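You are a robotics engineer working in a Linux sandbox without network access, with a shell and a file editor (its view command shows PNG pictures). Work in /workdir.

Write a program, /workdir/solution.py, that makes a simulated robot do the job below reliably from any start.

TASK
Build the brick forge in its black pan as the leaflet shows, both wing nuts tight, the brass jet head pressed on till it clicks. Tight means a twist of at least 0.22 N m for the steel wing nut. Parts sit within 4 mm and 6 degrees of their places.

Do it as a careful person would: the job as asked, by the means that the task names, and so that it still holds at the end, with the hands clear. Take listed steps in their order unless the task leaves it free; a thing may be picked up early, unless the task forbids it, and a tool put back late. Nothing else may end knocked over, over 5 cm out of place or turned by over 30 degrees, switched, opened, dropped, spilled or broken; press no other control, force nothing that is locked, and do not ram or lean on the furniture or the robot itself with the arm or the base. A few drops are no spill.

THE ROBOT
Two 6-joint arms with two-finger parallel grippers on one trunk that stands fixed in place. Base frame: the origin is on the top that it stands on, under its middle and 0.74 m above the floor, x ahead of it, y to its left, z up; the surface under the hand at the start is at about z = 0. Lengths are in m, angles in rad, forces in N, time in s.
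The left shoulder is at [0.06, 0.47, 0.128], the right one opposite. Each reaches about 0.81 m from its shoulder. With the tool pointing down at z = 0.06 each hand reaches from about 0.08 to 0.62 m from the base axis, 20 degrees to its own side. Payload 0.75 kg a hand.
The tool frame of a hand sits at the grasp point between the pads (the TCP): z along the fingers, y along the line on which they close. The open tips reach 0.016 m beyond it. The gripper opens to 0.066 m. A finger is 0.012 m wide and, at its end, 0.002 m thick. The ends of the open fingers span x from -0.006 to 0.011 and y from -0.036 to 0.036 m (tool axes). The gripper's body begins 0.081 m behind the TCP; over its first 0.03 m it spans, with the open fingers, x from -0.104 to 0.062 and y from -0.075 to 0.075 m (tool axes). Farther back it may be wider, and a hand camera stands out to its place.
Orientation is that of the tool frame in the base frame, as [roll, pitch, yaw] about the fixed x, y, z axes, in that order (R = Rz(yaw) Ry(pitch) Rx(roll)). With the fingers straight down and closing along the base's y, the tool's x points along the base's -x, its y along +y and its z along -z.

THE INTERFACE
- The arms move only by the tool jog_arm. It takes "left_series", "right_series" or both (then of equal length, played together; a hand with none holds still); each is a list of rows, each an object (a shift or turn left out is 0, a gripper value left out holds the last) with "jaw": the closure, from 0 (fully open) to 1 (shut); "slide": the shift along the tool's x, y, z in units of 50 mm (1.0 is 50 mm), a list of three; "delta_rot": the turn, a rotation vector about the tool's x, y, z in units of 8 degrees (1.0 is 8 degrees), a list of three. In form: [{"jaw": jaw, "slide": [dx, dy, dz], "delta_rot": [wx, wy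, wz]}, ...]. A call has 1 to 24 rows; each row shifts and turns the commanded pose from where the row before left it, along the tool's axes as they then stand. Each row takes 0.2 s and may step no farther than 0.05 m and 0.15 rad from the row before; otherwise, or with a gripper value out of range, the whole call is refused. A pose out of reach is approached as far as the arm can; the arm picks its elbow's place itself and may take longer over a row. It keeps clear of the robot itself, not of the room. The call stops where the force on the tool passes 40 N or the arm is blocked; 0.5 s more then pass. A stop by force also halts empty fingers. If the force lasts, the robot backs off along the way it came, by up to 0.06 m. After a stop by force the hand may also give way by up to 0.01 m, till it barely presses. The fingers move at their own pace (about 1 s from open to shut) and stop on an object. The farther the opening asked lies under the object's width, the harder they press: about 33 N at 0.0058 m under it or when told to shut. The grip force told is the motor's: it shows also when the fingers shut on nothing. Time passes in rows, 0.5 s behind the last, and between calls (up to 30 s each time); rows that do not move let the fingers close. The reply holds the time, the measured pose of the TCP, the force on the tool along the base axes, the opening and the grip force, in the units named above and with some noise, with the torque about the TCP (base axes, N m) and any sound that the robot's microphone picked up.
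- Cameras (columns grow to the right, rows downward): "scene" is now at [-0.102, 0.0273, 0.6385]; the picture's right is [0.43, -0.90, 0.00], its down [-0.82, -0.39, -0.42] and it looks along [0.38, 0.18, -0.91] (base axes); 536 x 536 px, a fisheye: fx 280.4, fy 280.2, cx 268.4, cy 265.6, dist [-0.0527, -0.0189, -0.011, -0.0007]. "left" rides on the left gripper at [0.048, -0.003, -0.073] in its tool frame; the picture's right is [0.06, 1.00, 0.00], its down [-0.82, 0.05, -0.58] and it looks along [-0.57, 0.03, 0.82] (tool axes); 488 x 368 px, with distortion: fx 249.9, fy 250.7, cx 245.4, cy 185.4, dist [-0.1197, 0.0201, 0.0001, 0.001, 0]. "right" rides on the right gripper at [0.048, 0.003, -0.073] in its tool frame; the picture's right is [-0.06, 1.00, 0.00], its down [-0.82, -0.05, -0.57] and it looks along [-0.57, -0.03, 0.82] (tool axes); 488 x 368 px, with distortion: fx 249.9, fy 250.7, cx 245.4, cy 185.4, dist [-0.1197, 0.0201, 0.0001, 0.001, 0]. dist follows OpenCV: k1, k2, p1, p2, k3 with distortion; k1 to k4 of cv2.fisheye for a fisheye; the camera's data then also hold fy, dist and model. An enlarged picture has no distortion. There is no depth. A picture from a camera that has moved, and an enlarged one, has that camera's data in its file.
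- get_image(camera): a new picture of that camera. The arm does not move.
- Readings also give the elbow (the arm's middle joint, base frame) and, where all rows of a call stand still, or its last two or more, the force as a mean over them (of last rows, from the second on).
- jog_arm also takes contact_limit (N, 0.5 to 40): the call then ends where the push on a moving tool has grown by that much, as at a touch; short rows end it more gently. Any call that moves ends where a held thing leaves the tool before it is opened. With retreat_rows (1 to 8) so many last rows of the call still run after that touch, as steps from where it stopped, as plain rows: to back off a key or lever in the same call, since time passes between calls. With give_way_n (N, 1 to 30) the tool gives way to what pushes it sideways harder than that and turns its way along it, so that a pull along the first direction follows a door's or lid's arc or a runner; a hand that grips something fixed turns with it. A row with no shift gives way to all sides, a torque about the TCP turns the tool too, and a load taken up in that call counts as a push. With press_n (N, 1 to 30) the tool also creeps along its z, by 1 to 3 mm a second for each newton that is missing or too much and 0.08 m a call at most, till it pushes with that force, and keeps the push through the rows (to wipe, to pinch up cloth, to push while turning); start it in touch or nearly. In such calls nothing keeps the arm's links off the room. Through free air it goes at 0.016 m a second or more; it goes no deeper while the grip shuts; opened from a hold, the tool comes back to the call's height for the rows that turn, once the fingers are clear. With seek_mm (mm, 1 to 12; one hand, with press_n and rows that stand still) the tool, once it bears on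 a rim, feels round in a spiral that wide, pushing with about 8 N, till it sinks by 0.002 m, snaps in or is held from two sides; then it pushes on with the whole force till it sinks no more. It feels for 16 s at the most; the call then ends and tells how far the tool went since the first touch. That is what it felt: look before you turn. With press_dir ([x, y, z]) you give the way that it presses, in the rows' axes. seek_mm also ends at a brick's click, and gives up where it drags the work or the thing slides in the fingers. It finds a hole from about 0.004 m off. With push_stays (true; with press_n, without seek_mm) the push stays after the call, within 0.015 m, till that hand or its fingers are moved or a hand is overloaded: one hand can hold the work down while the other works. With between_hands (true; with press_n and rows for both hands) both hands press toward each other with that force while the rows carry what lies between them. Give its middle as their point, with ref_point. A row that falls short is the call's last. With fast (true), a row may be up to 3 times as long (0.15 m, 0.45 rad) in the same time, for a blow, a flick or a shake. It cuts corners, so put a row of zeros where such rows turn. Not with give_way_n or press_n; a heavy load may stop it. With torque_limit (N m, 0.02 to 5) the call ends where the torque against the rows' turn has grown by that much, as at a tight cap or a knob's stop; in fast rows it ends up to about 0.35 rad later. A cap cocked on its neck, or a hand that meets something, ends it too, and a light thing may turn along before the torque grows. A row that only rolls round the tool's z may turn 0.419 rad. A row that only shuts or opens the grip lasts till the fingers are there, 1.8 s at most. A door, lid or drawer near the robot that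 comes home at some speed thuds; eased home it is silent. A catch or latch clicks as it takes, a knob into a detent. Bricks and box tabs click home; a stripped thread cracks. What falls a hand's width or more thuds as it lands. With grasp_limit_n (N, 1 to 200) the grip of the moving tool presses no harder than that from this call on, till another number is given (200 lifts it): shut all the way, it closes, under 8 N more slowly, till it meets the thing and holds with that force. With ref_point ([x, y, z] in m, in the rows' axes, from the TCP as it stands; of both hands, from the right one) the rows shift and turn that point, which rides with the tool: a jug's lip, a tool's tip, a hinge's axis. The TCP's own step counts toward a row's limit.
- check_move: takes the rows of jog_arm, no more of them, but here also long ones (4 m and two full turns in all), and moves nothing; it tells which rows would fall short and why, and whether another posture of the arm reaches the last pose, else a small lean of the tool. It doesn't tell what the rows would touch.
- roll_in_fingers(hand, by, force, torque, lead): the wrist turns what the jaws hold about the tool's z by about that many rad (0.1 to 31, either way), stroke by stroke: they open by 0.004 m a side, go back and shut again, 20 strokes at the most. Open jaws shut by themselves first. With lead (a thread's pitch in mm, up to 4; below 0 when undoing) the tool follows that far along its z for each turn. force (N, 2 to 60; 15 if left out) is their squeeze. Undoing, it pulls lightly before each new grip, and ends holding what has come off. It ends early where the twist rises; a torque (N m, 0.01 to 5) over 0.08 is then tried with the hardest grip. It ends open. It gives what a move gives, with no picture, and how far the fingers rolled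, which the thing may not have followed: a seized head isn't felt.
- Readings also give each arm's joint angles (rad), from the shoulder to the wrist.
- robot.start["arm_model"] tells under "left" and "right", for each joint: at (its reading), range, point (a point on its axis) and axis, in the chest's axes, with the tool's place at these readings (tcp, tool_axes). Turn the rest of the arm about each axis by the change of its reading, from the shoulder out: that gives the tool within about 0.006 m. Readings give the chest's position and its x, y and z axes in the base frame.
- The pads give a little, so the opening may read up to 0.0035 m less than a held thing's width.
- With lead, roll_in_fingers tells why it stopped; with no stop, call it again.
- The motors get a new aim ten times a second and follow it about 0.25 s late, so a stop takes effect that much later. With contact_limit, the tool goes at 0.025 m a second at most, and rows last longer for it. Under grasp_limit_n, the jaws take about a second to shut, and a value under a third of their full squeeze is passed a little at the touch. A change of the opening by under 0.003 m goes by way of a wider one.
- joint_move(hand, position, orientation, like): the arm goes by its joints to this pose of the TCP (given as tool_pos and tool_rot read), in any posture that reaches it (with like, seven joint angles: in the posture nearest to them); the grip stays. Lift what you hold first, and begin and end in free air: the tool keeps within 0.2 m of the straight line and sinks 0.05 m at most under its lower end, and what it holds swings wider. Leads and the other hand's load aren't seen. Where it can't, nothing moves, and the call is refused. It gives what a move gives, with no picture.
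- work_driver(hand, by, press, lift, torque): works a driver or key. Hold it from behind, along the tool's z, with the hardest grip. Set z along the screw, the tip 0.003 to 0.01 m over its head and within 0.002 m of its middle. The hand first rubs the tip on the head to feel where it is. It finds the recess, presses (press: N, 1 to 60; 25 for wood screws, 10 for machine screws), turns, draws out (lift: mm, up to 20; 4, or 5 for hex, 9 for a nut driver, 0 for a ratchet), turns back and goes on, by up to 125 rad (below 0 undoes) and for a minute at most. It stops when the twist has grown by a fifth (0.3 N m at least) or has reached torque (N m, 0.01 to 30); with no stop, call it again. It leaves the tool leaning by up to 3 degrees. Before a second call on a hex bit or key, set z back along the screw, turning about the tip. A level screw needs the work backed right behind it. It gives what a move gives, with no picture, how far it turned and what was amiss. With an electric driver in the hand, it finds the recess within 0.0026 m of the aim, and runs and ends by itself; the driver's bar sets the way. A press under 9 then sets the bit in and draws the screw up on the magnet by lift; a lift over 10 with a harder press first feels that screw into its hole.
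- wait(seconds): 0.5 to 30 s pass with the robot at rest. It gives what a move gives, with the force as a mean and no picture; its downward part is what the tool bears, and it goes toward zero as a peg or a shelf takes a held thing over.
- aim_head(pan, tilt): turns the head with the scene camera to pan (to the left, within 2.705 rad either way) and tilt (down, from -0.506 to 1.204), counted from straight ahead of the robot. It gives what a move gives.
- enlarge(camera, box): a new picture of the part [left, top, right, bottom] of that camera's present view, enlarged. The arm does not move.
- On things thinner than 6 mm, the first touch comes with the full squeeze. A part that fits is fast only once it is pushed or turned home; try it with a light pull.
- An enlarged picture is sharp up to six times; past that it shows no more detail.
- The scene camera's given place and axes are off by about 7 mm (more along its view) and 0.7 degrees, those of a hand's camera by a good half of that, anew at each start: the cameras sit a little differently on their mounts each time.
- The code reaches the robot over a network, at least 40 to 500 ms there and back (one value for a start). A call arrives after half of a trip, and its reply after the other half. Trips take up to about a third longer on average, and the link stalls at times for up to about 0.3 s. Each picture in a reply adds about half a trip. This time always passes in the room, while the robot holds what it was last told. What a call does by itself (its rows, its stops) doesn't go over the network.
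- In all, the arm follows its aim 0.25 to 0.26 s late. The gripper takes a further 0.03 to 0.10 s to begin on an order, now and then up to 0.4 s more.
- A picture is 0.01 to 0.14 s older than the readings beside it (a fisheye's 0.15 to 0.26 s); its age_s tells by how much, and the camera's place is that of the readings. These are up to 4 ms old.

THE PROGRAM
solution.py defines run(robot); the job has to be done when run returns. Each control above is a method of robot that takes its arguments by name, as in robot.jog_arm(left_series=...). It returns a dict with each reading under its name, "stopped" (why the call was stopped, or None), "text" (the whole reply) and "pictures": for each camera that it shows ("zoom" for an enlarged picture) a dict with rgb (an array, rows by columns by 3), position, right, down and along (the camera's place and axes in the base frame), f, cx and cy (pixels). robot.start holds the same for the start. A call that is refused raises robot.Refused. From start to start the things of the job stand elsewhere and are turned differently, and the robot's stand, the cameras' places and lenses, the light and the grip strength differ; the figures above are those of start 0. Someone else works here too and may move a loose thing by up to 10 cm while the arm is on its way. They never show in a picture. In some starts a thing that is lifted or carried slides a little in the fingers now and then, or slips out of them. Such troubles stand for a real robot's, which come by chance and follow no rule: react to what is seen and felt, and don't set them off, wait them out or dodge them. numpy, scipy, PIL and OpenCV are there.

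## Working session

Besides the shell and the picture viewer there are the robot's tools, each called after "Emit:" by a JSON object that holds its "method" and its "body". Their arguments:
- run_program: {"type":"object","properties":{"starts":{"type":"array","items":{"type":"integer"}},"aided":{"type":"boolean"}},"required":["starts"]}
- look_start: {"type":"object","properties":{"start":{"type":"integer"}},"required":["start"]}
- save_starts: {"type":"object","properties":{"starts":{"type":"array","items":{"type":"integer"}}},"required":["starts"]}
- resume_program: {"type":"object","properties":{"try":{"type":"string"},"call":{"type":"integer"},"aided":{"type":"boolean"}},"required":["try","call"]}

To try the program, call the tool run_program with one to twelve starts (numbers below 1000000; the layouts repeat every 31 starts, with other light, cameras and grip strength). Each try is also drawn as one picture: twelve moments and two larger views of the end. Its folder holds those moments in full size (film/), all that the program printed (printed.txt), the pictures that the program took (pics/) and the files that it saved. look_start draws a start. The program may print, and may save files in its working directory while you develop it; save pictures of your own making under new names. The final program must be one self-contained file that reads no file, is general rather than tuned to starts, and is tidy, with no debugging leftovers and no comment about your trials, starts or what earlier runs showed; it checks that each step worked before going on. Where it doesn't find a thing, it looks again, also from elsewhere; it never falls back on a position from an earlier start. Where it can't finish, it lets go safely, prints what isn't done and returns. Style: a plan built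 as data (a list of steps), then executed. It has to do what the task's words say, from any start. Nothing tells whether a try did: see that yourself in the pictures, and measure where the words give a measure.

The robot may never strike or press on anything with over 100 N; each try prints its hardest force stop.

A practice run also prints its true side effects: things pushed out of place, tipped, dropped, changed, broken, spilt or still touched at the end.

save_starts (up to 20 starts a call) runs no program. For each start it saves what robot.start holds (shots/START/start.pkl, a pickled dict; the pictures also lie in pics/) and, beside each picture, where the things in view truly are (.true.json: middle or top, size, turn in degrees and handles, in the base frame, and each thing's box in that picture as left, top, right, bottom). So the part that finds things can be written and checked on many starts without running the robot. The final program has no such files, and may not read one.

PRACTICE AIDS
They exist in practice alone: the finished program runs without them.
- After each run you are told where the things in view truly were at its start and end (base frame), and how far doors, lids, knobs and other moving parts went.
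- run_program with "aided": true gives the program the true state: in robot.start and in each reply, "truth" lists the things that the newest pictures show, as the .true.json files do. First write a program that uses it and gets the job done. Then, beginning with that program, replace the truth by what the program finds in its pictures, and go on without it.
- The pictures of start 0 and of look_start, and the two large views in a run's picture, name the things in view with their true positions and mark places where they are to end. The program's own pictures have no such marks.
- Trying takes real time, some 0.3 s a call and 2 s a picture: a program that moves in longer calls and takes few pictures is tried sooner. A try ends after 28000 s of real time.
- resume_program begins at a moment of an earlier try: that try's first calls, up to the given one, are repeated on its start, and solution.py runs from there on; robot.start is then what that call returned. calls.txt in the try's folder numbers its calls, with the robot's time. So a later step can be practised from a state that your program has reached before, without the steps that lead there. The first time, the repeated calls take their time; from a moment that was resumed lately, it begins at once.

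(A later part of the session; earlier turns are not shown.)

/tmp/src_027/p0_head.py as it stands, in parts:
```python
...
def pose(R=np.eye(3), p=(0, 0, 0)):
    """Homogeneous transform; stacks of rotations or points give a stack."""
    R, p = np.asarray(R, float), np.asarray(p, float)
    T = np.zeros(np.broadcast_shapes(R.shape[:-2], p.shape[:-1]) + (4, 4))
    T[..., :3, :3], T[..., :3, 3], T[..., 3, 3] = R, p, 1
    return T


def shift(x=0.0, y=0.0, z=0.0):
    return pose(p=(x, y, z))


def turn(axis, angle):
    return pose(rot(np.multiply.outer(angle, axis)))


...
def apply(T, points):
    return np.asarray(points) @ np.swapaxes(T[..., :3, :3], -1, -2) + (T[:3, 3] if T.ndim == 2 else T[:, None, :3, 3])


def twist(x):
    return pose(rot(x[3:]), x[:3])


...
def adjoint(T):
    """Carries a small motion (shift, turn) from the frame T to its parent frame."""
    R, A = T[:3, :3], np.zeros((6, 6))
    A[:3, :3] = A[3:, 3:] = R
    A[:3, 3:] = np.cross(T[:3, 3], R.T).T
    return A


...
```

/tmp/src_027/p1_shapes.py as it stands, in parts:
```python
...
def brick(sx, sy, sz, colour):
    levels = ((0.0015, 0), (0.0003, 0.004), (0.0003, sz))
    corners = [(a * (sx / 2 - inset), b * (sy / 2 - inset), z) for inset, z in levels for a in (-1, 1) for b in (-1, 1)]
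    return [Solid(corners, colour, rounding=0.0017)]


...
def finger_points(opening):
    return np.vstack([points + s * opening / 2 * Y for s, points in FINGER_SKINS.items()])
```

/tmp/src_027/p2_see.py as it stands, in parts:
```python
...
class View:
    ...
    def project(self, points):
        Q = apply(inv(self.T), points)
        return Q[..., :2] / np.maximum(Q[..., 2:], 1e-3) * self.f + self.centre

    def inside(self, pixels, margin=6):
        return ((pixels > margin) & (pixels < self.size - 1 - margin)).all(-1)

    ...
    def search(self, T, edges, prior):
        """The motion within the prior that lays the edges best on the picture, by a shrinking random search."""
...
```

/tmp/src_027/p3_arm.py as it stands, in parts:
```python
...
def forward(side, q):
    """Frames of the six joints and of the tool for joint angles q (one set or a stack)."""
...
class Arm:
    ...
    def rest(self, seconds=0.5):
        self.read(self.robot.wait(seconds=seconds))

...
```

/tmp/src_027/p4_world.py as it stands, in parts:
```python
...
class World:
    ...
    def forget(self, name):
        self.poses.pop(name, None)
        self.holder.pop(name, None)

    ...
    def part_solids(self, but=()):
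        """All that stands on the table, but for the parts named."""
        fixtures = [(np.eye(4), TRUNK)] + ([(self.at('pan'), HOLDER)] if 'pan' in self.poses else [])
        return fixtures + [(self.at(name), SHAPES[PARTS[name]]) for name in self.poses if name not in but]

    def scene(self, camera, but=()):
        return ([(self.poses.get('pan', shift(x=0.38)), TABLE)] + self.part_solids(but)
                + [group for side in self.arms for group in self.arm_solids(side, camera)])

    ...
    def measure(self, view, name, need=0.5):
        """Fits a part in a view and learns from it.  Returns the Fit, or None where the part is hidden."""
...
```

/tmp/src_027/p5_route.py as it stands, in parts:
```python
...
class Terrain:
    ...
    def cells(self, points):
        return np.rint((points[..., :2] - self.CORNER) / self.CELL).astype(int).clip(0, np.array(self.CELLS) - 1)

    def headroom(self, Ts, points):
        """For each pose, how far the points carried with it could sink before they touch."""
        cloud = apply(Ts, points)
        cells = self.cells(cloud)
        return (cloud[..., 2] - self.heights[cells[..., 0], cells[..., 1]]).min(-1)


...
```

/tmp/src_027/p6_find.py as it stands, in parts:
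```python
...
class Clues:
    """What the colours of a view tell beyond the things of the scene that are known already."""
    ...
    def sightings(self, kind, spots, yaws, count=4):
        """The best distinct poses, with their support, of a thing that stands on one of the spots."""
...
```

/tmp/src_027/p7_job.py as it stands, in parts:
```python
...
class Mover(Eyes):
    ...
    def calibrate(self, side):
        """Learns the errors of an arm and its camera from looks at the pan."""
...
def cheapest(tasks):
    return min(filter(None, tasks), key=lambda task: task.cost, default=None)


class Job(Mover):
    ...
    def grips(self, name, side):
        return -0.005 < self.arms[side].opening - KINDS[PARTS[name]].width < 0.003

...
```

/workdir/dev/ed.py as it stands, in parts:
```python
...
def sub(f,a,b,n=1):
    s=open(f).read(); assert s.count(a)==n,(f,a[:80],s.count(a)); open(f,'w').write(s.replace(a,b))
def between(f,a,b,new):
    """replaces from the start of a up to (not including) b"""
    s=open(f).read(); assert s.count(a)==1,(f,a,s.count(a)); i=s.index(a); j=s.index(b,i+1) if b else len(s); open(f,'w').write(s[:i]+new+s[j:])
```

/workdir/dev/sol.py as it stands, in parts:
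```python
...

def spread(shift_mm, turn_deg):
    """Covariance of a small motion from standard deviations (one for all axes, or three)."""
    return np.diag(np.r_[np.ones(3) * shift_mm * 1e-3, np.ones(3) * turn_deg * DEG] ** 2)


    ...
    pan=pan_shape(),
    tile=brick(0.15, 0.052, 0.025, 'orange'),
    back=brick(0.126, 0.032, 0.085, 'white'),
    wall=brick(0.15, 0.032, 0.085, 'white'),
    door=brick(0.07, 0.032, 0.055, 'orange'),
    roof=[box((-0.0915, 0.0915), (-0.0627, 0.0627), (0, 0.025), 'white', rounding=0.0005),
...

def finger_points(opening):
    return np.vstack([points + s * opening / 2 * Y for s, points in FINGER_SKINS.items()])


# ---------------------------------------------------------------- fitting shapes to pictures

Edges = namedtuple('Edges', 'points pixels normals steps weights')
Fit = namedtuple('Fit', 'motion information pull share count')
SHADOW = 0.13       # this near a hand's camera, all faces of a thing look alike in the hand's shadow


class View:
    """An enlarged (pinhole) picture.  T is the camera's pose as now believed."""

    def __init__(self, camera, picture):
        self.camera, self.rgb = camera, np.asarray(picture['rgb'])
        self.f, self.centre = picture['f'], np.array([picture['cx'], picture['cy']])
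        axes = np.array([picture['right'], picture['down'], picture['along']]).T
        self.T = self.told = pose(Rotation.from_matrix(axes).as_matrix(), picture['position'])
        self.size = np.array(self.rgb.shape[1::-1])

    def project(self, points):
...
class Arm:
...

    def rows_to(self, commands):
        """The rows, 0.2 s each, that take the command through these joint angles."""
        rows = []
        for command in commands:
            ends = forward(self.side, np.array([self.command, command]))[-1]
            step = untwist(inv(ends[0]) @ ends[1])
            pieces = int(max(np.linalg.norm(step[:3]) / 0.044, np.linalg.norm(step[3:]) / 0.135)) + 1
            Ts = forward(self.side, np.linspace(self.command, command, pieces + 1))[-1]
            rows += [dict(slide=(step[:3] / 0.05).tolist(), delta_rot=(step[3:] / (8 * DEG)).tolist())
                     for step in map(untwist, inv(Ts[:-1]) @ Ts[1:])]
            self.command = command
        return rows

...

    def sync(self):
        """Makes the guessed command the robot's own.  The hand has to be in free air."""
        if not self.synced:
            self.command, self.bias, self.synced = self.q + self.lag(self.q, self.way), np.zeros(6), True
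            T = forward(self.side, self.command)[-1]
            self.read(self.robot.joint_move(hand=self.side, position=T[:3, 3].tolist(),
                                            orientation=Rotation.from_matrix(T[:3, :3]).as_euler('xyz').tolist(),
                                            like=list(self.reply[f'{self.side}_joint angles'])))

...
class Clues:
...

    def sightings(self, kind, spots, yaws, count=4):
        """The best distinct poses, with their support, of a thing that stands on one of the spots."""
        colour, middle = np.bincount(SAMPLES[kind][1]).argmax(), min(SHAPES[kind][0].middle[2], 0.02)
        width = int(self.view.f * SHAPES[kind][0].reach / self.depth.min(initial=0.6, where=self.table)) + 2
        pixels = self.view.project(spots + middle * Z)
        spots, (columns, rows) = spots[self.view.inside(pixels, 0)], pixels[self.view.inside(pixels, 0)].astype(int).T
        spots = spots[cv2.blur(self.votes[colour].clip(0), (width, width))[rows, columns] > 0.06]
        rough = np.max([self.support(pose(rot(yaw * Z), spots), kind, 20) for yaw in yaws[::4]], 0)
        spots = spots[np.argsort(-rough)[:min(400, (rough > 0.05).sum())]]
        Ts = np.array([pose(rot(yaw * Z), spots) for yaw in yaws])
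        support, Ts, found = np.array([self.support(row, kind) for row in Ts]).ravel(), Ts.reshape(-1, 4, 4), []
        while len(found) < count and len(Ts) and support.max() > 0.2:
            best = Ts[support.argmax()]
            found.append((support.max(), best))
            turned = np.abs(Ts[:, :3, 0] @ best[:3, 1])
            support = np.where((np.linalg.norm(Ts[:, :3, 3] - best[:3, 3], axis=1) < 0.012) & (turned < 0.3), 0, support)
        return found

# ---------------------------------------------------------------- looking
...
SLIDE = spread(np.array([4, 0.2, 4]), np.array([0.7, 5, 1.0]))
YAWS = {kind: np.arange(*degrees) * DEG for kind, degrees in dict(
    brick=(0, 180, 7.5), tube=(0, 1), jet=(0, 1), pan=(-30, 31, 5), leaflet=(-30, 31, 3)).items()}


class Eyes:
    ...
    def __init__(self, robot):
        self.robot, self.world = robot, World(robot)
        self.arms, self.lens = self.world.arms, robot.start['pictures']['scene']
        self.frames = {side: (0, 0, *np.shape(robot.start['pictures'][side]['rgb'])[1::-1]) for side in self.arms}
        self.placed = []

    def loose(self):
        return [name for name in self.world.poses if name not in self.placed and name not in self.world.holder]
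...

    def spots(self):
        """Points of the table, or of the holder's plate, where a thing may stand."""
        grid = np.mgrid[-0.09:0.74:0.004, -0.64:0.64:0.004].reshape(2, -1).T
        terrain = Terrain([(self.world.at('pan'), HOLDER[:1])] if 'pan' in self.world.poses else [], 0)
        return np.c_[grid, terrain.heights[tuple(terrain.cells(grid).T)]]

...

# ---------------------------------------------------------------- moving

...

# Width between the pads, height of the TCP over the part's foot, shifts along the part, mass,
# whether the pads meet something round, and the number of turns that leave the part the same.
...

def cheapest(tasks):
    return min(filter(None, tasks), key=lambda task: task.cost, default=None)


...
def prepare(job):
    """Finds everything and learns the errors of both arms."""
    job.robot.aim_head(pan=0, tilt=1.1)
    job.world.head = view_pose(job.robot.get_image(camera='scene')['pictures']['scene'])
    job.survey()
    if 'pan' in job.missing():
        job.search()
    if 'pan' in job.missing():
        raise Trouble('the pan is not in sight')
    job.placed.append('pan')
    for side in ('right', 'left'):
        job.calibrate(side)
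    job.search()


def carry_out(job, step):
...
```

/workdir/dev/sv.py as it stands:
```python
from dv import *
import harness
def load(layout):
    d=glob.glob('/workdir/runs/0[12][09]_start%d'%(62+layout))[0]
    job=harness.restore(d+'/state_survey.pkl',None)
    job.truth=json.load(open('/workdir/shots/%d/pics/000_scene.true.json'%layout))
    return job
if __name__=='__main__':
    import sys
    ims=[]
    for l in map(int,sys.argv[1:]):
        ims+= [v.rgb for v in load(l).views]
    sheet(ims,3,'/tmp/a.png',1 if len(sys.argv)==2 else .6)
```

View /tmp/a.png

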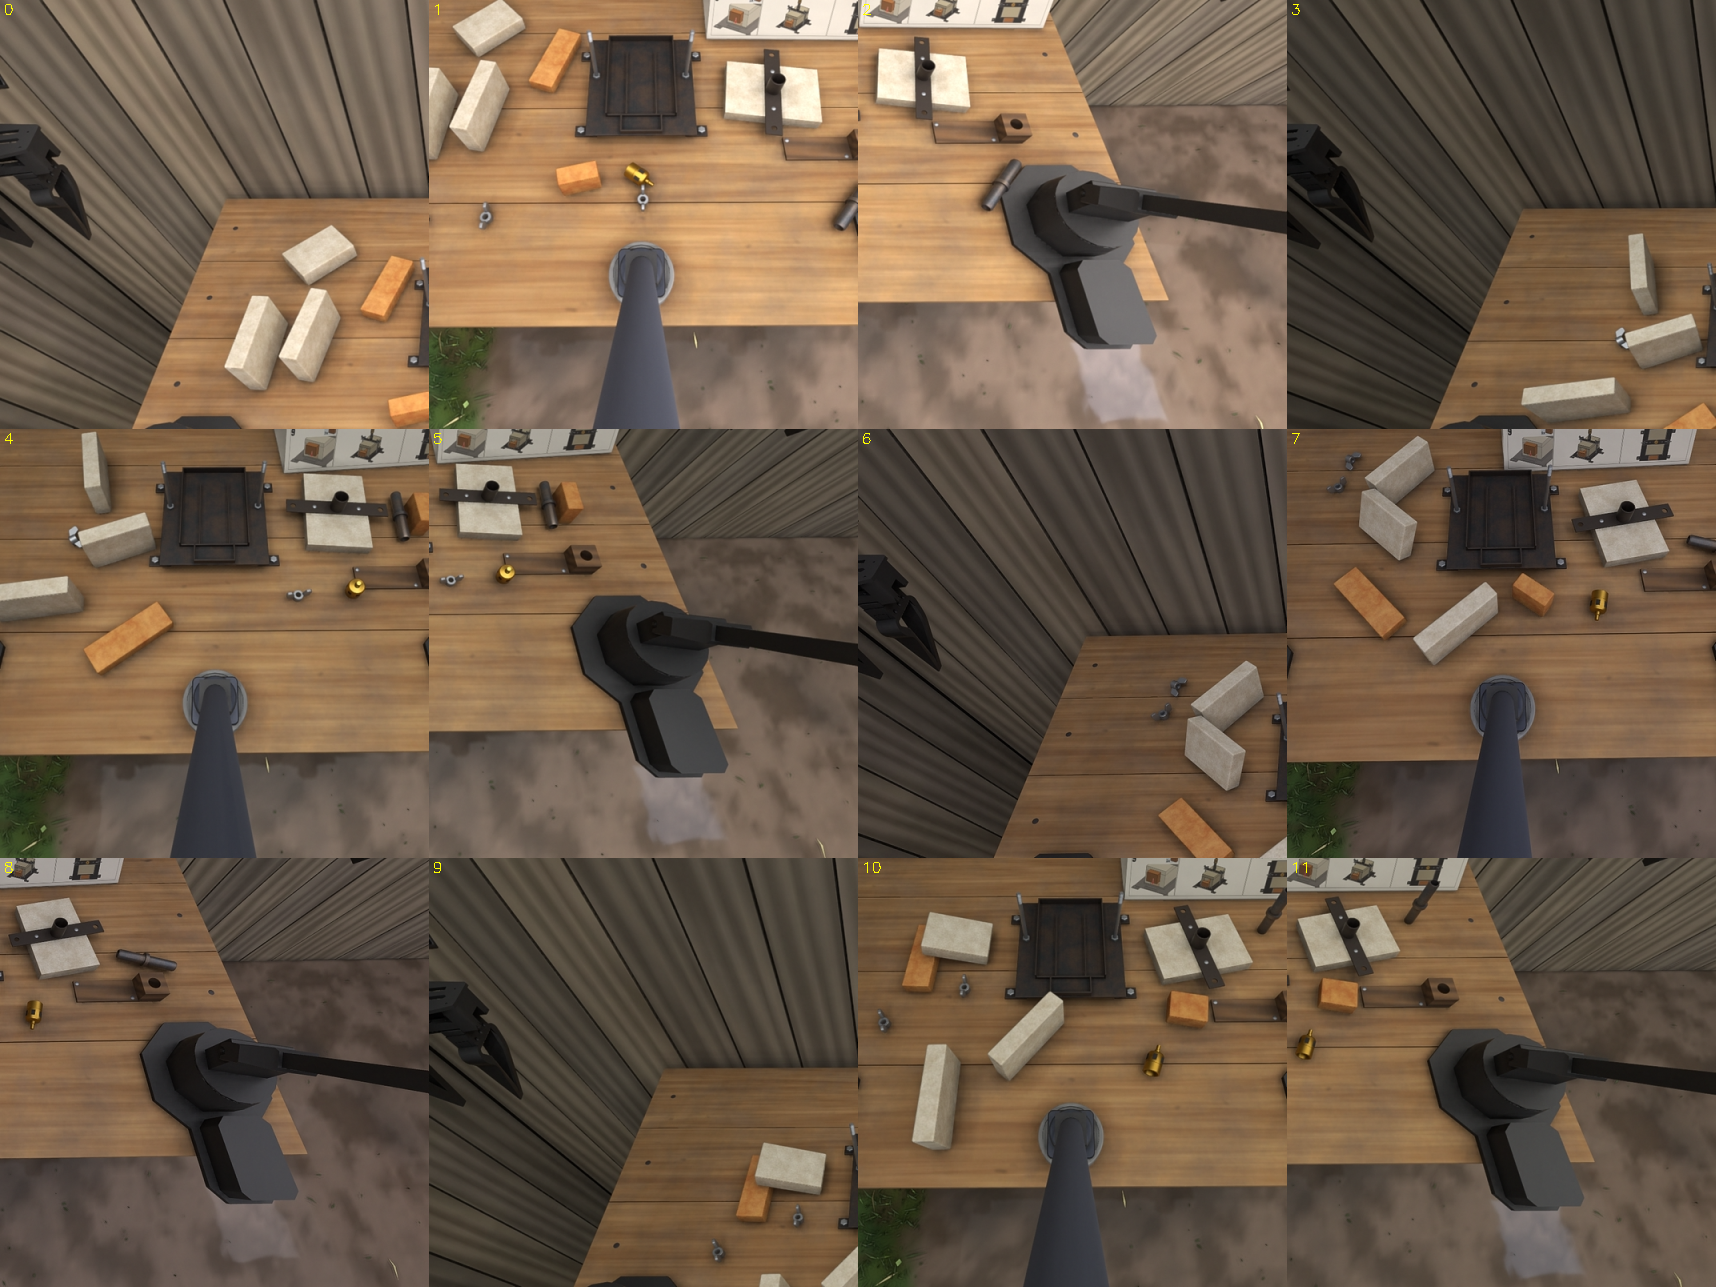

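```bash
cd /workdir/dev; cat ed.py; cat > e1.py <<'E'
from ed import *
sub(p1,"""    tile=brick(0.15, 0.052, 0.025, 'orange'),
    back=brick(0.126, 0.032, 0.085, 'white'),
    wall=brick(0.15, 0.032, 0.085, 'white'),
    door=brick(0.07, 0.032, 0.055, 'orange'),""","""    tile=brick(0.15, 0.0514, 0.0247, 'orange'),
    back=brick(0.126, 0.0314, 0.0847, 'white'),
    wall=brick(0.15, 0.0314, 0.0847, 'white'),
    door=brick(0.07, 0.0314, 0.0547, 'orange'),""")
sub(p1,"""def finger_points(opening):
    return np.vstack([points + s * opening / 2 * Y for s, points in FINGER_SKINS.items()])
""","""def finger_points(opening):
    return np.vstack([points + s * opening / 2 * Y for s, points in FINGER_SKINS.items()])


def lying(kind, R):
    \"\"\"Pose of a part that is turned by R and lies on the table with its middle over the origin.\"\"\"
    points = apply(R, SKINS[kind])
    return pose(p=-np.r_[(points.max(0) + points.min(0))[:2] / 2, points[:, 2].min()]) @ R


# The ways in which a part may rest; the first is upright.
ON_END, ON_SIDE = turn(Y, np.pi / 2), turn(X, np.pi / 2)
FALLS = dict(door=[ON_END, ON_SIDE], back=[ON_SIDE], wall=[ON_SIDE], tube=[ON_END], jet=[ON_END],
             nut=[ON_END @ turn(Z, (90 + roll) * DEG) for roll in (-16, 16)])
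RESTS = {kind: [np.eye(4)] + [lying(kind, R) for R in FALLS.get(kind, [])] for kind in SHAPES}


def attitude(kind, T):
    \"\"\"The number of the rest that a part at T is nearest to.\"\"\"
    return int(np.argmax([rest[2, :3] @ T[2, :3] for rest in RESTS[kind]]))
""")
sub(p0,"""def spread(shift_mm""","""def level(covariance, T):
    \"\"\"A covariance that is given in the table's axes, in the axes of a part at T.\"\"\"
    A = adjoint(pose(T[:3, :3].T))
    return A @ covariance @ A.T


def spread(shift_mm""")
sub(p3,"""    def rows_to(self, commands):""","""    def rows(self, commands):
        Ts = forward(self.side, commands)[-1]
        return [dict(slide=(step[:3] / 0.05).tolist(), delta_rot=(step[3:] / (8 * DEG)).tolist())
                for step in map(untwist, inv(Ts[:-1]) @ Ts[1:])]

    def rows_to(self, commands):""")
sub(p3,"""            Ts = forward(self.side, np.linspace(self.command, command, pieces + 1))[-1]
            rows += [dict(slide=(step[:3] / 0.05).tolist(), delta_rot=(step[3:] / (8 * DEG)).tolist())
                     for step in map(untwist, inv(Ts[:-1]) @ Ts[1:])]
""","""            rows += self.rows(np.linspace(self.command, command, pieces + 1))
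""")
sub(p3,"""    def sync(self):""","""    def barred(self, qs):
        \"\"\"Whether the robot's guard of its own body would keep the arm from going through the joint angles qs.\"\"\"
        rows = self.rows(np.vstack([self.command, qs + self.lag(qs, 0)]))
        return 'meet the robot' in self.robot.check_move(**{f'{self.side}_series': rows})['text']

    def sync(self):""")

# ---- finder
between(p6,"    def sightings(self","        return found\n","""    def sightings(self, kind, rest, terrain, yaws, count=4):
        \"\"\"The best distinct poses, with their support, of a thing that lies anywhere on the terrain in the attitude rest.\"\"\"
        points = apply(rest, SAMPLES[kind][0])
        feet = np.array([(0, 0, 0), *itertools.product((-0.6, 0.6), (-0.6, 0.6), (0,))]) * points.max(0)

        def laid(spots, yaw):
            Ts = pose(rot(yaw * Z), spots)
            return pose(p=-terrain.headroom(Ts, feet)[:, None] * Z) @ Ts @ rest

        colour = np.bincount(SAMPLES[kind][1]).argmax()
        width = int(self.view.f * SHAPES[kind][0].reach / self.depth.min(initial=0.6, where=self.table)) + 2
        spots = np.mgrid[-0.09:0.74:0.004, -0.64:0.64:0.004, :1].reshape(3, -1).T
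        middles = terrain.heights[tuple(terrain.cells(spots).T)] + min(points[:, 2].mean(), 0.02)
        pixels = self.view.project(spots + middles[:, None] * Z)
        spots, (columns, rows) = spots[self.view.inside(pixels, 0)], pixels[self.view.inside(pixels, 0)].astype(int).T
        spots = spots[cv2.blur(self.votes[colour].clip(0), (width, width))[rows, columns] > 0.06]
        rough = np.max([self.support(laid(spots, yaw), kind, 20) for yaw in yaws[::4]], 0)
        spots = spots[np.argsort(-rough)[:min(400, (rough > 0.05).sum())]]
        Ts = np.array([laid(spots, yaw) for yaw in yaws])
        support, Ts, found = np.array([self.support(row, kind) for row in Ts]).ravel(), Ts.reshape(-1, 4, 4), []
        while len(found) < count and len(Ts) and support.max() > 0.2:
            best = Ts[support.argmax()]
            found.append((support.max(), best))
            turned = np.abs((Ts @ inv(rest))[:, :3, 0] @ (best @ inv(rest))[:3, 1])
            support = np.where((np.linalg.norm(Ts[:, :3, 3] - best[:3, 3], axis=1) < 0.012) & (turned < 0.3), 0, support)
""")
E
python - <<'E'
import inspect,ed; print(inspect.getsource(ed.between))
E
```

```text
p0,p1,p2,p3,p4,p5,p6,p7,p8=sorted(__import__('glob').glob('/workdir/src/p[0-8]*.py'))
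def sub(f,a,b,n=1):
    s=open(f).read(); assert s.count(a)==n,(f,a[:80],s.count(a)); open(f,'w').write(s.replace(a,b))
def between(f,a,b,new):
    """replaces from the start of a up to (not including) b"""
    s=open(f).read(); assert s.count(a)==1,(f,a,s.count(a)); i=s.index(a); j=s.index(b,i+1) if b else len(s); open(f,'w').write(s[:i]+new+s[j:])
def between(f,a,b,new):
    """replaces from the start of a up to (not including) b"""
    s=open(f).read(); assert s.count(a)==1,(f,a,s.count(a)); i=s.index(a); j=s.index(b,i+1) if b else len(s); open(f,'w').write(s[:i]+new+s[j:])
```

```bash
cd /workdir/dev; cat >> e1.py <<'E'
sub(p7,"""YAWS = {kind: np.arange(*degrees) * DEG for kind, degrees in dict(
    brick=(0, 180, 7.5), tube=(0, 1), jet=(0, 1), pan=(-30, 31, 5), leaflet=(-30, 31, 3)).items()}
""","""YAWS = {kind: np.arange(*degrees) * DEG for kind, degrees in dict(
    brick=(0, 180, 7.5), fallen=(0, 360, 10), tube=(0, 1), jet=(0, 1), pan=(-30, 31, 5), leaflet=(-30, 31, 3)).items()}
""")
between(p7,"    def spots(self):","# ---------------------------------------------------------------- moving","""    def candidates(self, kind, sources):
        \"\"\"Yields poses at which the colours suggest a thing of this kind, each with its doubt and its source.

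        Once the job has begun, a part may also have fallen over or onto other things.
        \"\"\"
        upset = self.begun and kind in FALLS.keys() | {'tile', 'roof'}
        grounds = [[(self.world.at('pan'), HOLDER[:1])] if 'pan' in self.world.poses else []] + [self.world.part_solids()] * upset
        for number, rest in enumerate(RESTS[kind] if upset else RESTS[kind][:1]):
            yaws = YAWS['fallen'] if number else YAWS.get(kind, YAWS['brick'])
            for heaped, terrain in enumerate(Terrain(ground, 0) for ground in grounds):
                found = [(*sighting, clues) for clues in sources for sighting in clues.sightings(kind, rest, terrain, yaws)]
                found = [row for row in found if not heaped or row[1][2, 3] > rest[2, 3] + 0.007]
                for _, T, clues in sorted(found, key=lambda row: -row[0])[:8]:
                    yield T, level(SIGHTED, T) + heaped * PROPPED, clues

    def find(self, names, views):
        \"\"\"Searches the views for things whose place is not known.\"\"\"
        world = self.world
        for view in views:
            view.T = world.at(view.camera)
        sources = [Clues(view, world.scene(view.camera)) for view in views] if names else []
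        for name in names:
            kind, best = PARTS[name], (1.0 if name == 'leaflet' else 1.28, None, None, None)
            for T, doubt, clues in self.candidates(kind, sources):
                world.put(name, T, doubt)
                fit = world.measure(clues.view, name, need=np.inf)
                if fit and fit.share > 0.5:
                    T = T @ twist(fit.motion)
                    best = max(best, (fit.share + clues.support(T, kind), T, doubt, clues.view), key=lambda row: row[0])
                world.forget(name)
            _, T, doubt, view = best
            if view:
                world.put(name, T, doubt)
                world.measure(view, name)
                for clues in sources:
                    clues.view.T = world.at(clues.view.camera)
                    clues.add(world.at(name), SHAPES[kind])


""")
sub(p7,"""        self.placed = []

    def loose""","""        self.placed, self.begun = [], False

    def loose""")
sub(p8,"""        job.calibrate(side)
    job.search()
""","""        job.calibrate(side)
    job.search()
    job.begun = True
""")

# ---- grips
between(p7,"# Width between the pads, height","def cheapest(","""# The pads take a part that lies in the pose rest across the y there, with the TCP at this height and at one of these
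# shifts along x.  A fallen part is then turned about that y into its rest with the number righted.
Grip = namedtuple('Grip', 'width height shifts rest righted', defaults=((0,), np.eye(4), None))
# Mass, whether the part is round where it is gripped, the number of turns that leave it the same, and its grips.
Kind = namedtuple('Kind', 'mass round symmetry grips')
KINDS = dict(
    tile=Kind(0.39, False, 2, [Grip(0.052, 0.026)]),
    back=Kind(0.3, False, 2, [Grip(0.032, 0.075)]),
    wall=Kind(0.35, False, 2, [Grip(0.032, 0.075, (0, -0.008, -0.016))]),
    door=Kind(0.25, False, 2, [Grip(0.032, 0.06), Grip(0.032, 0.045, (0,), RESTS['door'][1], 0),
                               Grip(0.055, 0.023, (0,), RESTS['door'][2], 1)]),
    roof=Kind(0.6, True, 2, [Grip(0.0284, 0.049)]),
    nut=Kind(0.03, False, 2, [Grip(2 * HUB_R, 0.0195), Grip(0.047, 0.022, (0,), turn(Z, np.pi / 2))]
             + [Grip(0.047, 0, (0,), shift(-0.011) @ rest, 0) for rest in RESTS['nut'][1:]]),
    tube=Kind(0.1, True, 12, [Grip(0.021, 0.097), Grip(0.021, 0.0145, (0,), shift(-0.03) @ RESTS['tube'][1], 0)]),
    jet=Kind(0.1, True, 12, [Grip(0.03, 0.024), Grip(0.03, 0.015, (0,), RESTS['jet'][1], 0)]))
LEANS = np.array([0, 10, 20, 27, 34, 41, 48, -15, -27, -34]) * DEG

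# A part of this kind goes to the pose place in the frame of the part base.  It comes by way of lead @ place,
# and would first meet a rim at the height touch over its place.  The hand may lean by the angles leans.
Step = namedtuple('Step', 'title action kind base place lead touch leans', defaults=(None,) * 5 + (LEANS,))
# One way to do a step: the part, the hand, its opening and its pose in the part's frame, and the place with the part's turn.
Task = namedtuple('Task', 'cost name side opening tool base place lead touch', defaults=(None,) * 2)


""")
E
grep -l "survey_truth" *.py; cat t13.py
```

```text
t10.py
t11.py
t12.py
t13.py
t14.py
t9.py
from sv import *
from scipy.optimize import minimize
G=pickle.load(open('survey_truth.pkl','rb'))
J={l:load(l) for l in (2,3,7,11,17,19)}
def holder(p):
    x,y0,y1,hw,t,yb,h,bw=p
    return [box((x-hw,x+hw),(y1,y0),(0,t),'rust'),box((x-bw,x+bw),(y1,yb),(t,h),'rust')]
ims=[]
p=[-.151,-.271,-.441,.025,.006,-.391,.04,.025]
for l,job in J.items():
    v=job.views[2]; v.T=G[l]['cam']; T=G[l]['poses']['pan']
    e=v.edges(T,holder(p),[],300); c=e.pixels.mean(0).astype(int)
    im=cv2.resize((255*(v.rgb/255.)**.6).astype(np.uint8),None,fx=3,fy=3,interpolation=cv2.INTER_CUBIC)
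    for u in e.pixels: x,y=np.round((u+.5)*3-.5).astype(int); im[y:y+2,x:x+2]=(0,255,255)
    ims.append(im[max(c[1]*3-130,0):c[1]*3+130,c[0]*3-290:c[0]*3+270])
    px=v.project(apply(T,[(-.151,y,.006) for y in (-.29,-.33,-.37)]+[(-.17,-.4,.04),(-.13,-.435,.04),(-.176,-.415,.02),(-.151,-.391,.02),(-.2,-.33,0)])).round().astype(int).clip(0,535)
    F=features(cv2.GaussianBlur(v.rgb,(0,0),1.5))[px[:,1],px[:,0]]; print(l,(F-F[-1])[:-1,:2].ravel())
def leaf(p):
    x0,x1,h,x2=p
    return [Solid([(x+d,y,z) for x,z in((x0,0),(x1,h)) for d in (0,.002) for y in(-.21,.21)],'paper'),box((x0,x2),(-.21,.21),(0,.002),'paper')]
for l in (2,3,7):
  for k in (1,2):
    v=J[l].views[k]; T=G[l]['poses']['leaflet']; v.T=G[l]['cam']
    e=v.edges(T,leaf([-.0965,.0375,.265,.0965]),[],300)
    im=v.rgb.copy()
    for u in e.pixels: x,y=np.round(u).astype(int); im[y:y+2,x:x+2]=(255,0,0)
    ims.append(im[:350])
sheet(ims,3,'/tmp/a.png')
print([t for t in J[2].truth['things'] if t['name']=='leaflet'])
```

```bash
cd /workdir; wc -l src/*.py; cat src/p0*.py src/p1*.py
```

```text
  100 src/p0_head.py
  178 src/p1_shapes.py
  156 src/p2_see.py
  163 src/p3_arm.py
  177 src/p4_world.py
  130 src/p5_route.py
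   87 src/p6_find.py
  604 src/p7_job.py
  289 src/p8_steps.py
 1884 total
"""Builds the brick forge in its pan, in the order of the leaflet.

One Kalman filter keeps the poses of all parts together with the errors of the
arms and cameras.  It is fed by fitting edge models of the parts to enlarged
pictures.  The job is the list PLAN; each step is checked before the next one.
Lengths are in m and angles in rad unless a name says otherwise.
"""
import itertools
from collections import namedtuple

import cv2
import numpy as np
from scipy.spatial import ConvexHull
from scipy.spatial.transform import Rotation

cv2.setNumThreads(1)
DEG = np.pi / 180
X, Y, Z = np.eye(3)


class Trouble(Exception):
    """An attempt did not work; it may be made again."""


# ---------------------------------------------------------------- rigid motions

def rot(vector):
    return Rotation.from_rotvec(np.asarray(vector, float)).as_matrix()


def rotvec(R):
    return Rotation.from_matrix(R).as_rotvec()


def pose(R=np.eye(3), p=(0, 0, 0)):
    """Homogeneous transform; stacks of rotations or points give a stack."""
    R, p = np.asarray(R, float), np.asarray(p, float)
    T = np.zeros(np.broadcast_shapes(R.shape[:-2], p.shape[:-1]) + (4, 4))
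    T[..., :3, :3], T[..., :3, 3], T[..., 3, 3] = R, p, 1
    return T


def shift(x=0.0, y=0.0, z=0.0):
    return pose(p=(x, y, z))


def turn(axis, angle):
    return pose(rot(np.multiply.outer(angle, axis)))


def planar(x, y, yaw, z=0.0):
    return pose(rot(yaw * Z), (x, y, z))


def inv(T):
    Rt = np.swapaxes(T[..., :3, :3], -1, -2)
    return pose(Rt, -(Rt @ T[..., :3, 3:])[..., 0])


def apply(T, points):
    return np.asarray(points) @ np.swapaxes(T[..., :3, :3], -1, -2) + (T[:3, 3] if T.ndim == 2 else T[:, None, :3, 3])


def twist(x):
    return pose(rot(x[3:]), x[:3])


def untwist(T):
    return np.r_[T[:3, 3], rotvec(T[:3, :3])]


def adjoint(T):
    """Carries a small motion (shift, turn) from the frame T to its parent frame."""
    R, A = T[:3, :3], np.zeros((6, 6))
    A[:3, :3] = A[3:, 3:] = R
    A[:3, 3:] = np.cross(T[:3, 3], R.T).T
    return A


def unit(v):
    return v / (np.linalg.norm(v, axis=-1, keepdims=True) + 1e-12)


def wrap(angle, period=2 * np.pi):
    return (angle + period / 2) % period - period / 2


def heading(T):
    return np.arctan2(T[1, 0], T[0, 0])


def tilt(T):
    return np.arccos(np.clip(T[2, 2], -1, 1))


def spread(shift_mm, turn_deg):
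    """Covariance of a small motion from standard deviations (one for all axes, or three)."""
    return np.diag(np.r_[np.ones(3) * shift_mm * 1e-3, np.ones(3) * turn_deg * DEG] ** 2)


# ---------------------------------------------------------------- shapes

COLOURS = dict(wood=(190, 135, 80), orange=(228, 140, 62), white=(215, 200, 172), black=(62, 54, 50),
               steel=(160, 158, 160), brass=(190, 135, 25), iron=(74, 60, 52), hole=(30, 24, 20),
               plank=(165, 120, 80), finger=(32, 28, 25), paper=(170, 165, 160), room=(110, 100, 88))


def features(rgb):
    """Brightness and two colour ratios on a log scale, so that steps do not depend on exposure."""
    log = np.log(np.asarray(rgb, np.float32) + 12)
    r, g, b = log[..., 0], log[..., 1], log[..., 2]
    return np.stack([(r + g + b) / 3, 1.5 * (r - b), 2.0 * (r - g)], -1)


class Solid:
    """A convex piece.  Without a colour it only hides things; weight is the trust in its edges."""

    def __init__(self, points, colour=None, weight=1.0, rounding=0.0, radius=None):
        points = np.asarray(points, float)
        hull = ConvexHull(points)
        faces = hull.equations
        self.paint, self.colour = colour, features(COLOURS[colour]) if colour else np.full(3, np.nan)
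        self.weight, self.rounding, self.radius = weight if colour else 0.0, rounding, radius
        self.matt = colour != 'brass'       # highlights hide the creases of a shiny piece
        self.planes = faces[np.unique(np.round(faces, 5) + 0.0, axis=0, return_index=True)[1]]
        self.triangles = points[hull.simplices]
        i, k = np.nonzero(hull.neighbors > np.arange(len(faces))[:, None])
        n1, n2 = faces[i, :3], faces[hull.neighbors[i, k], :3]
        edges = np.stack([self.triangles[i, (k + 1) % 3], self.triangles[i, (k + 2) % 3], n1, n2])
        self.edges = edges[:, (n1 * n2).sum(1) < 0.9999]
        self.middle, self.half = (points.max(0) + points.min(0)) / 2, np.ptp(points, axis=0) / 2
        self.reach = np.linalg.norm(points - self.middle, axis=1).max()

    def hit(self, origin, rays):
        """Indices of the rays that meet the solid, their lengths and the normals met."""
        c = self.middle - origin
        k = np.flatnonzero(c @ c - (rays @ c) ** 2 < self.reach ** 2)
        slope = rays[k] @ self.planes[:, :3].T
        t = -(self.planes[:, :3] @ origin + self.planes[:, 3]) / np.where(slope == 0, 1e-12, slope)
        entries = np.where(slope < 0, t, -np.inf)
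        near = entries.max(1)
        ok = (near > 0) & (near < np.where(slope >= 0, t, np.inf).min(1))
        return k[ok], near[ok], self.planes[entries[ok].argmax(1), :3]

    def gap(self, points):
        """Distance of points (one a column) from the solid, never overstated; below zero inside it."""
        d = np.abs(points - self.middle[:, None])
        d = np.array([np.hypot(d[0], d[1]) - self.radius, d[2] - self.half[2]]) if self.radius else d - self.half[:, None]
        outline = np.linalg.norm(np.maximum(d, 0), axis=0) + np.minimum(d.max(0), 0)
        return outline if self.radius else np.maximum(outline, (self.planes[:, :3] @ points + self.planes[:, 3:]).max(0))

    def skin(self, step):
        points = []
        for a, b, c in self.triangles:
            n = int(np.linalg.norm([a - b, b - c, c - a], axis=1).max() / step * 1.5) + 1
            u, v = np.nonzero(np.add.outer(np.arange(n + 1), np.arange(n + 1)) <= n)
            points.append(a + np.outer(u / n, b - a) + np.outer(v / n, c - a))
        points = np.vstack([self.edges[0], self.edges[1]] + points)
        return points[np.unique(np.round(points / step), axis=0, return_index=True)[1]]


def box(xs, ys, zs, *look, **options):
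    return Solid(list(itertools.product(xs, ys, zs)), *look, **options)


def lathe(profile, colour=None, weight=1.0, at=(0, 0), sides=24, phase=0.0):
    angles = phase + np.arange(sides) * 2 * np.pi / sides
    points = [(at[0] + r * np.cos(a), at[1] + r * np.sin(a), z) for r, z in profile for a in angles]
    return Solid(points, colour, weight, radius=max(r for r, _ in profile))


def cylinder(r, z0, z1, *look, **options):
    return lathe([(r, z0), (r, z1)], *look, **options)


def slices(*levels):
    return [(x, y, z) for z, xs, ys in levels for x in xs for y in ys]


def brick(sx, sy, sz, colour):
    levels = ((0.0015, 0), (0.0003, 0.004), (0.0003, sz))
    corners = [(a * (sx / 2 - inset), b * (sy / 2 - inset), z) for inset, z in levels for a in (-1, 1) for b in (-1, 1)]
    return [Solid(corners, colour, rounding=0.0017)]


FLOOR_Z = 0.028     # top of the pan's plate
ROOF_Z = 0.113      # top of the walls
STRAP_Z = 0.0255    # top of the roof's strap over the roof's underside
COLLAR_Z = 0.061
ROD_Y, ROD_Z = 0.089, 0.1515
PITCH = 0.00125
FLANGE_Z, TUBE_Z = 0.052, 0.115
HUB_R, HUB_Z = 0.0093, 0.0132


def pan_shape():
    """The pan; its origin is on the table between the rods and its x points to the back."""
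    def rim(xs, ys, top):
        return box(xs, ys, (FLOOR_Z, top), 'black', 0.3)

    solids = [box((-0.1346, 0.097), (-0.104, 0.104), (FLOOR_Z - 0.003, FLOOR_Z), 'black'),
              rim((0.093, 0.096), (-0.0674, 0.0674), 0.0432), rim((-0.0955, -0.0925), (-0.0674, 0.0674), 0.0355),
              rim((-0.132, -0.129), (-0.0395, 0.0395), 0.038)]
    for s in (-1, 1):
        solids += [lathe([(0.004, FLOOR_Z), (0.004, ROD_Z - 0.001), (0.003, ROD_Z)], 'steel', at=(0, s * ROD_Y), sides=16),
                   cylinder(0.0068, FLOOR_Z, FLOOR_Z + 0.006, 'steel', 0.4, at=(0, s * ROD_Y), sides=6, phase=np.pi / 2),
                   rim((-0.0955, 0.096), (s * 0.0644, s * 0.0674), 0.0432),
                   rim((-0.0925, 0.0588), (s * 0.0275, s * 0.0305), 0.0315),
                   rim((-0.132, -0.0955), (s * 0.0365, s * 0.0395), 0.038)]
        for x in (-0.1113, 0.0737):
            solids += [box((x - 0.0123, x + 0.0123), (s * 0.08, s * 0.1282), (0, 0.0028), 'black'),
                       cylinder(0.0068, 0.0028, 0.0088, 'steel', 0.4, at=(x, s * 0.1163), sides=6)]
    return solids


def nut_shape():
    wing = [(0.008, 0.0035), (0.0213, 0.0085), (0.0236, 0.0225), (0.0215, 0.025), (0.0145, 0.025), (0.008, HUB_Z)]
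    return [cylinder(HUB_R, 0, HUB_Z, 'steel'), cylinder(0.0053, HUB_Z, HUB_Z + 1e-4, 'hole')] + [
        Solid([(s * x, y, z) for x, z in wing for y in (-0.00225, 0.00225)], 'steel') for s in (-1, 1)]


SHAPES = dict(
    pan=pan_shape(),
    tile=brick(0.15, 0.052, 0.025, 'orange'),
    back=brick(0.126, 0.032, 0.085, 'white'),
    wall=brick(0.15, 0.032, 0.085, 'white'),
    door=brick(0.07, 0.032, 0.055, 'orange'),
    roof=[box((-0.0915, 0.0915), (-0.0627, 0.0627), (0, 0.025), 'white', rounding=0.0005),
          box((-0.0163, 0.0163), (-0.1035, 0.1035), (0.0225, STRAP_Z), 'iron'),
          cylinder(0.0142, STRAP_Z, COLLAR_Z, 'iron')],
    nut=nut_shape(),
    tube=[lathe([(0.0095, 0), (0.0104, 0.002), (0.0104, TUBE_Z - 0.0032), (0.009, TUBE_Z)], 'iron'),
          cylinder(0.0145, FLANGE_Z, 0.0585, 'iron')],
    jet=[lathe([(0.0144, 0), (0.015, 0.0006), (0.0148, 0.033), (0.013, 0.0368), (0.0048, 0.0388)], 'brass'),
         lathe([(0.0048, 0.038), (0.0048, 0.0435), (0.0034, 0.0448)], 'brass'), cylinder(0.0034, 0.044, 0.054, 'brass')],
    leaflet=[Solid(slices((0, (-0.095, -0.093), (-0.21, 0.21)), (0.265, (0.056, 0.058), (-0.21, 0.21))), 'paper'),
             box((-0.093, 0.0965), (-0.21, 0.21), (0, 0.002), 'paper')])

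SHOULDERS = dict(left=np.array([0.06, 0.47, 0.128]), right=np.array([0.06, -0.47, 0.128]))
OTHER = dict(left='right', right='left')
# The bench, its holder for the tube and the wall behind it, in the frame of the pan, which is bolted to the bench.
TABLE = [box((-0.46, 0.34), (-0.6, 0.6), (-0.03, 0), 'wood', 0)]
HOLDER = [box((-0.176, -0.129), (-0.441, -0.271), (0, 0.006), 'plank'), box((-0.176, -0.129), (-0.441, -0.392), (0.006, 0.04), 'iron')]
SHED = [box((0.36, 0.4), (-0.7, 0.7), (0, 1))]
TRUNK = [cylinder(0.06, 0, 0.03, sides=8), Solid(slices((0, (-0.03, 0.035), (-0.03, 0.03)), (0.4, (-0.14, -0.08), (-0.03, 0.03))))]
TRUNK += [cylinder(r, 0, top, at=p[:2], sides=8) for p in SHOULDERS.values() for r, top in ((0.115, 0.025), (0.075, 0.16))]
TRUNK += [box((x - 0.21, x), (y - 0.06, y + 0.06), (0, 0.085)) for x, y, _ in SHOULDERS.values()]


def finger_shape(s):
    """One finger in the tool's axes, with its pad at y = 0."""
    tip = (0.016, (-0.003, 0.009), (0, s * 0.001))
    middle = (-0.032, (-0.025, 0.020), (s * 0.004, s * 0.025))
    root = (-0.055, (-0.032, 0.028), (s * 0.008, s * 0.028))
    carriage = (-0.075, (-0.03, 0.026), (s * 0.008, s * 0.04))
    return [Solid(slices(tip, middle), 'finger'), Solid(slices(middle, root)), Solid(slices(root, carriage))]


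FINGERS = {s: finger_shape(s) for s in (-1, 1)}
PALM = [box((-0.026, 0.018), (-0.076, 0.076), (-0.102, -0.071)), box((-0.042, 0.022), (-0.032, 0.032), (-0.22, -0.1)),
        box((-0.12, -0.035), (-0.03, 0.03), (-0.15, -0.095))]
LENS = [box((0.018, 0.061), (-0.014, 0.014), (-0.09, -0.066))]
LINK = [box((-0.035, 0.035), (-0.045, 0.045), (-0.02, 0.32))]


def skin(solids, step):
    return np.vstack([solid.skin(step) for solid in solids])


FINGER_SKINS = {s: skin(FINGERS[s], 0.007) for s in FINGERS}
PALM_SKIN = skin(PALM + LENS, 0.016)
SKINS = {kind: skin(solids, 0.01) for kind, solids in SHAPES.items() if kind not in ('pan', 'leaflet')}


def finger_points(opening):
    return np.vstack([points + s * opening / 2 * Y for s, points in FINGER_SKINS.items()])
```

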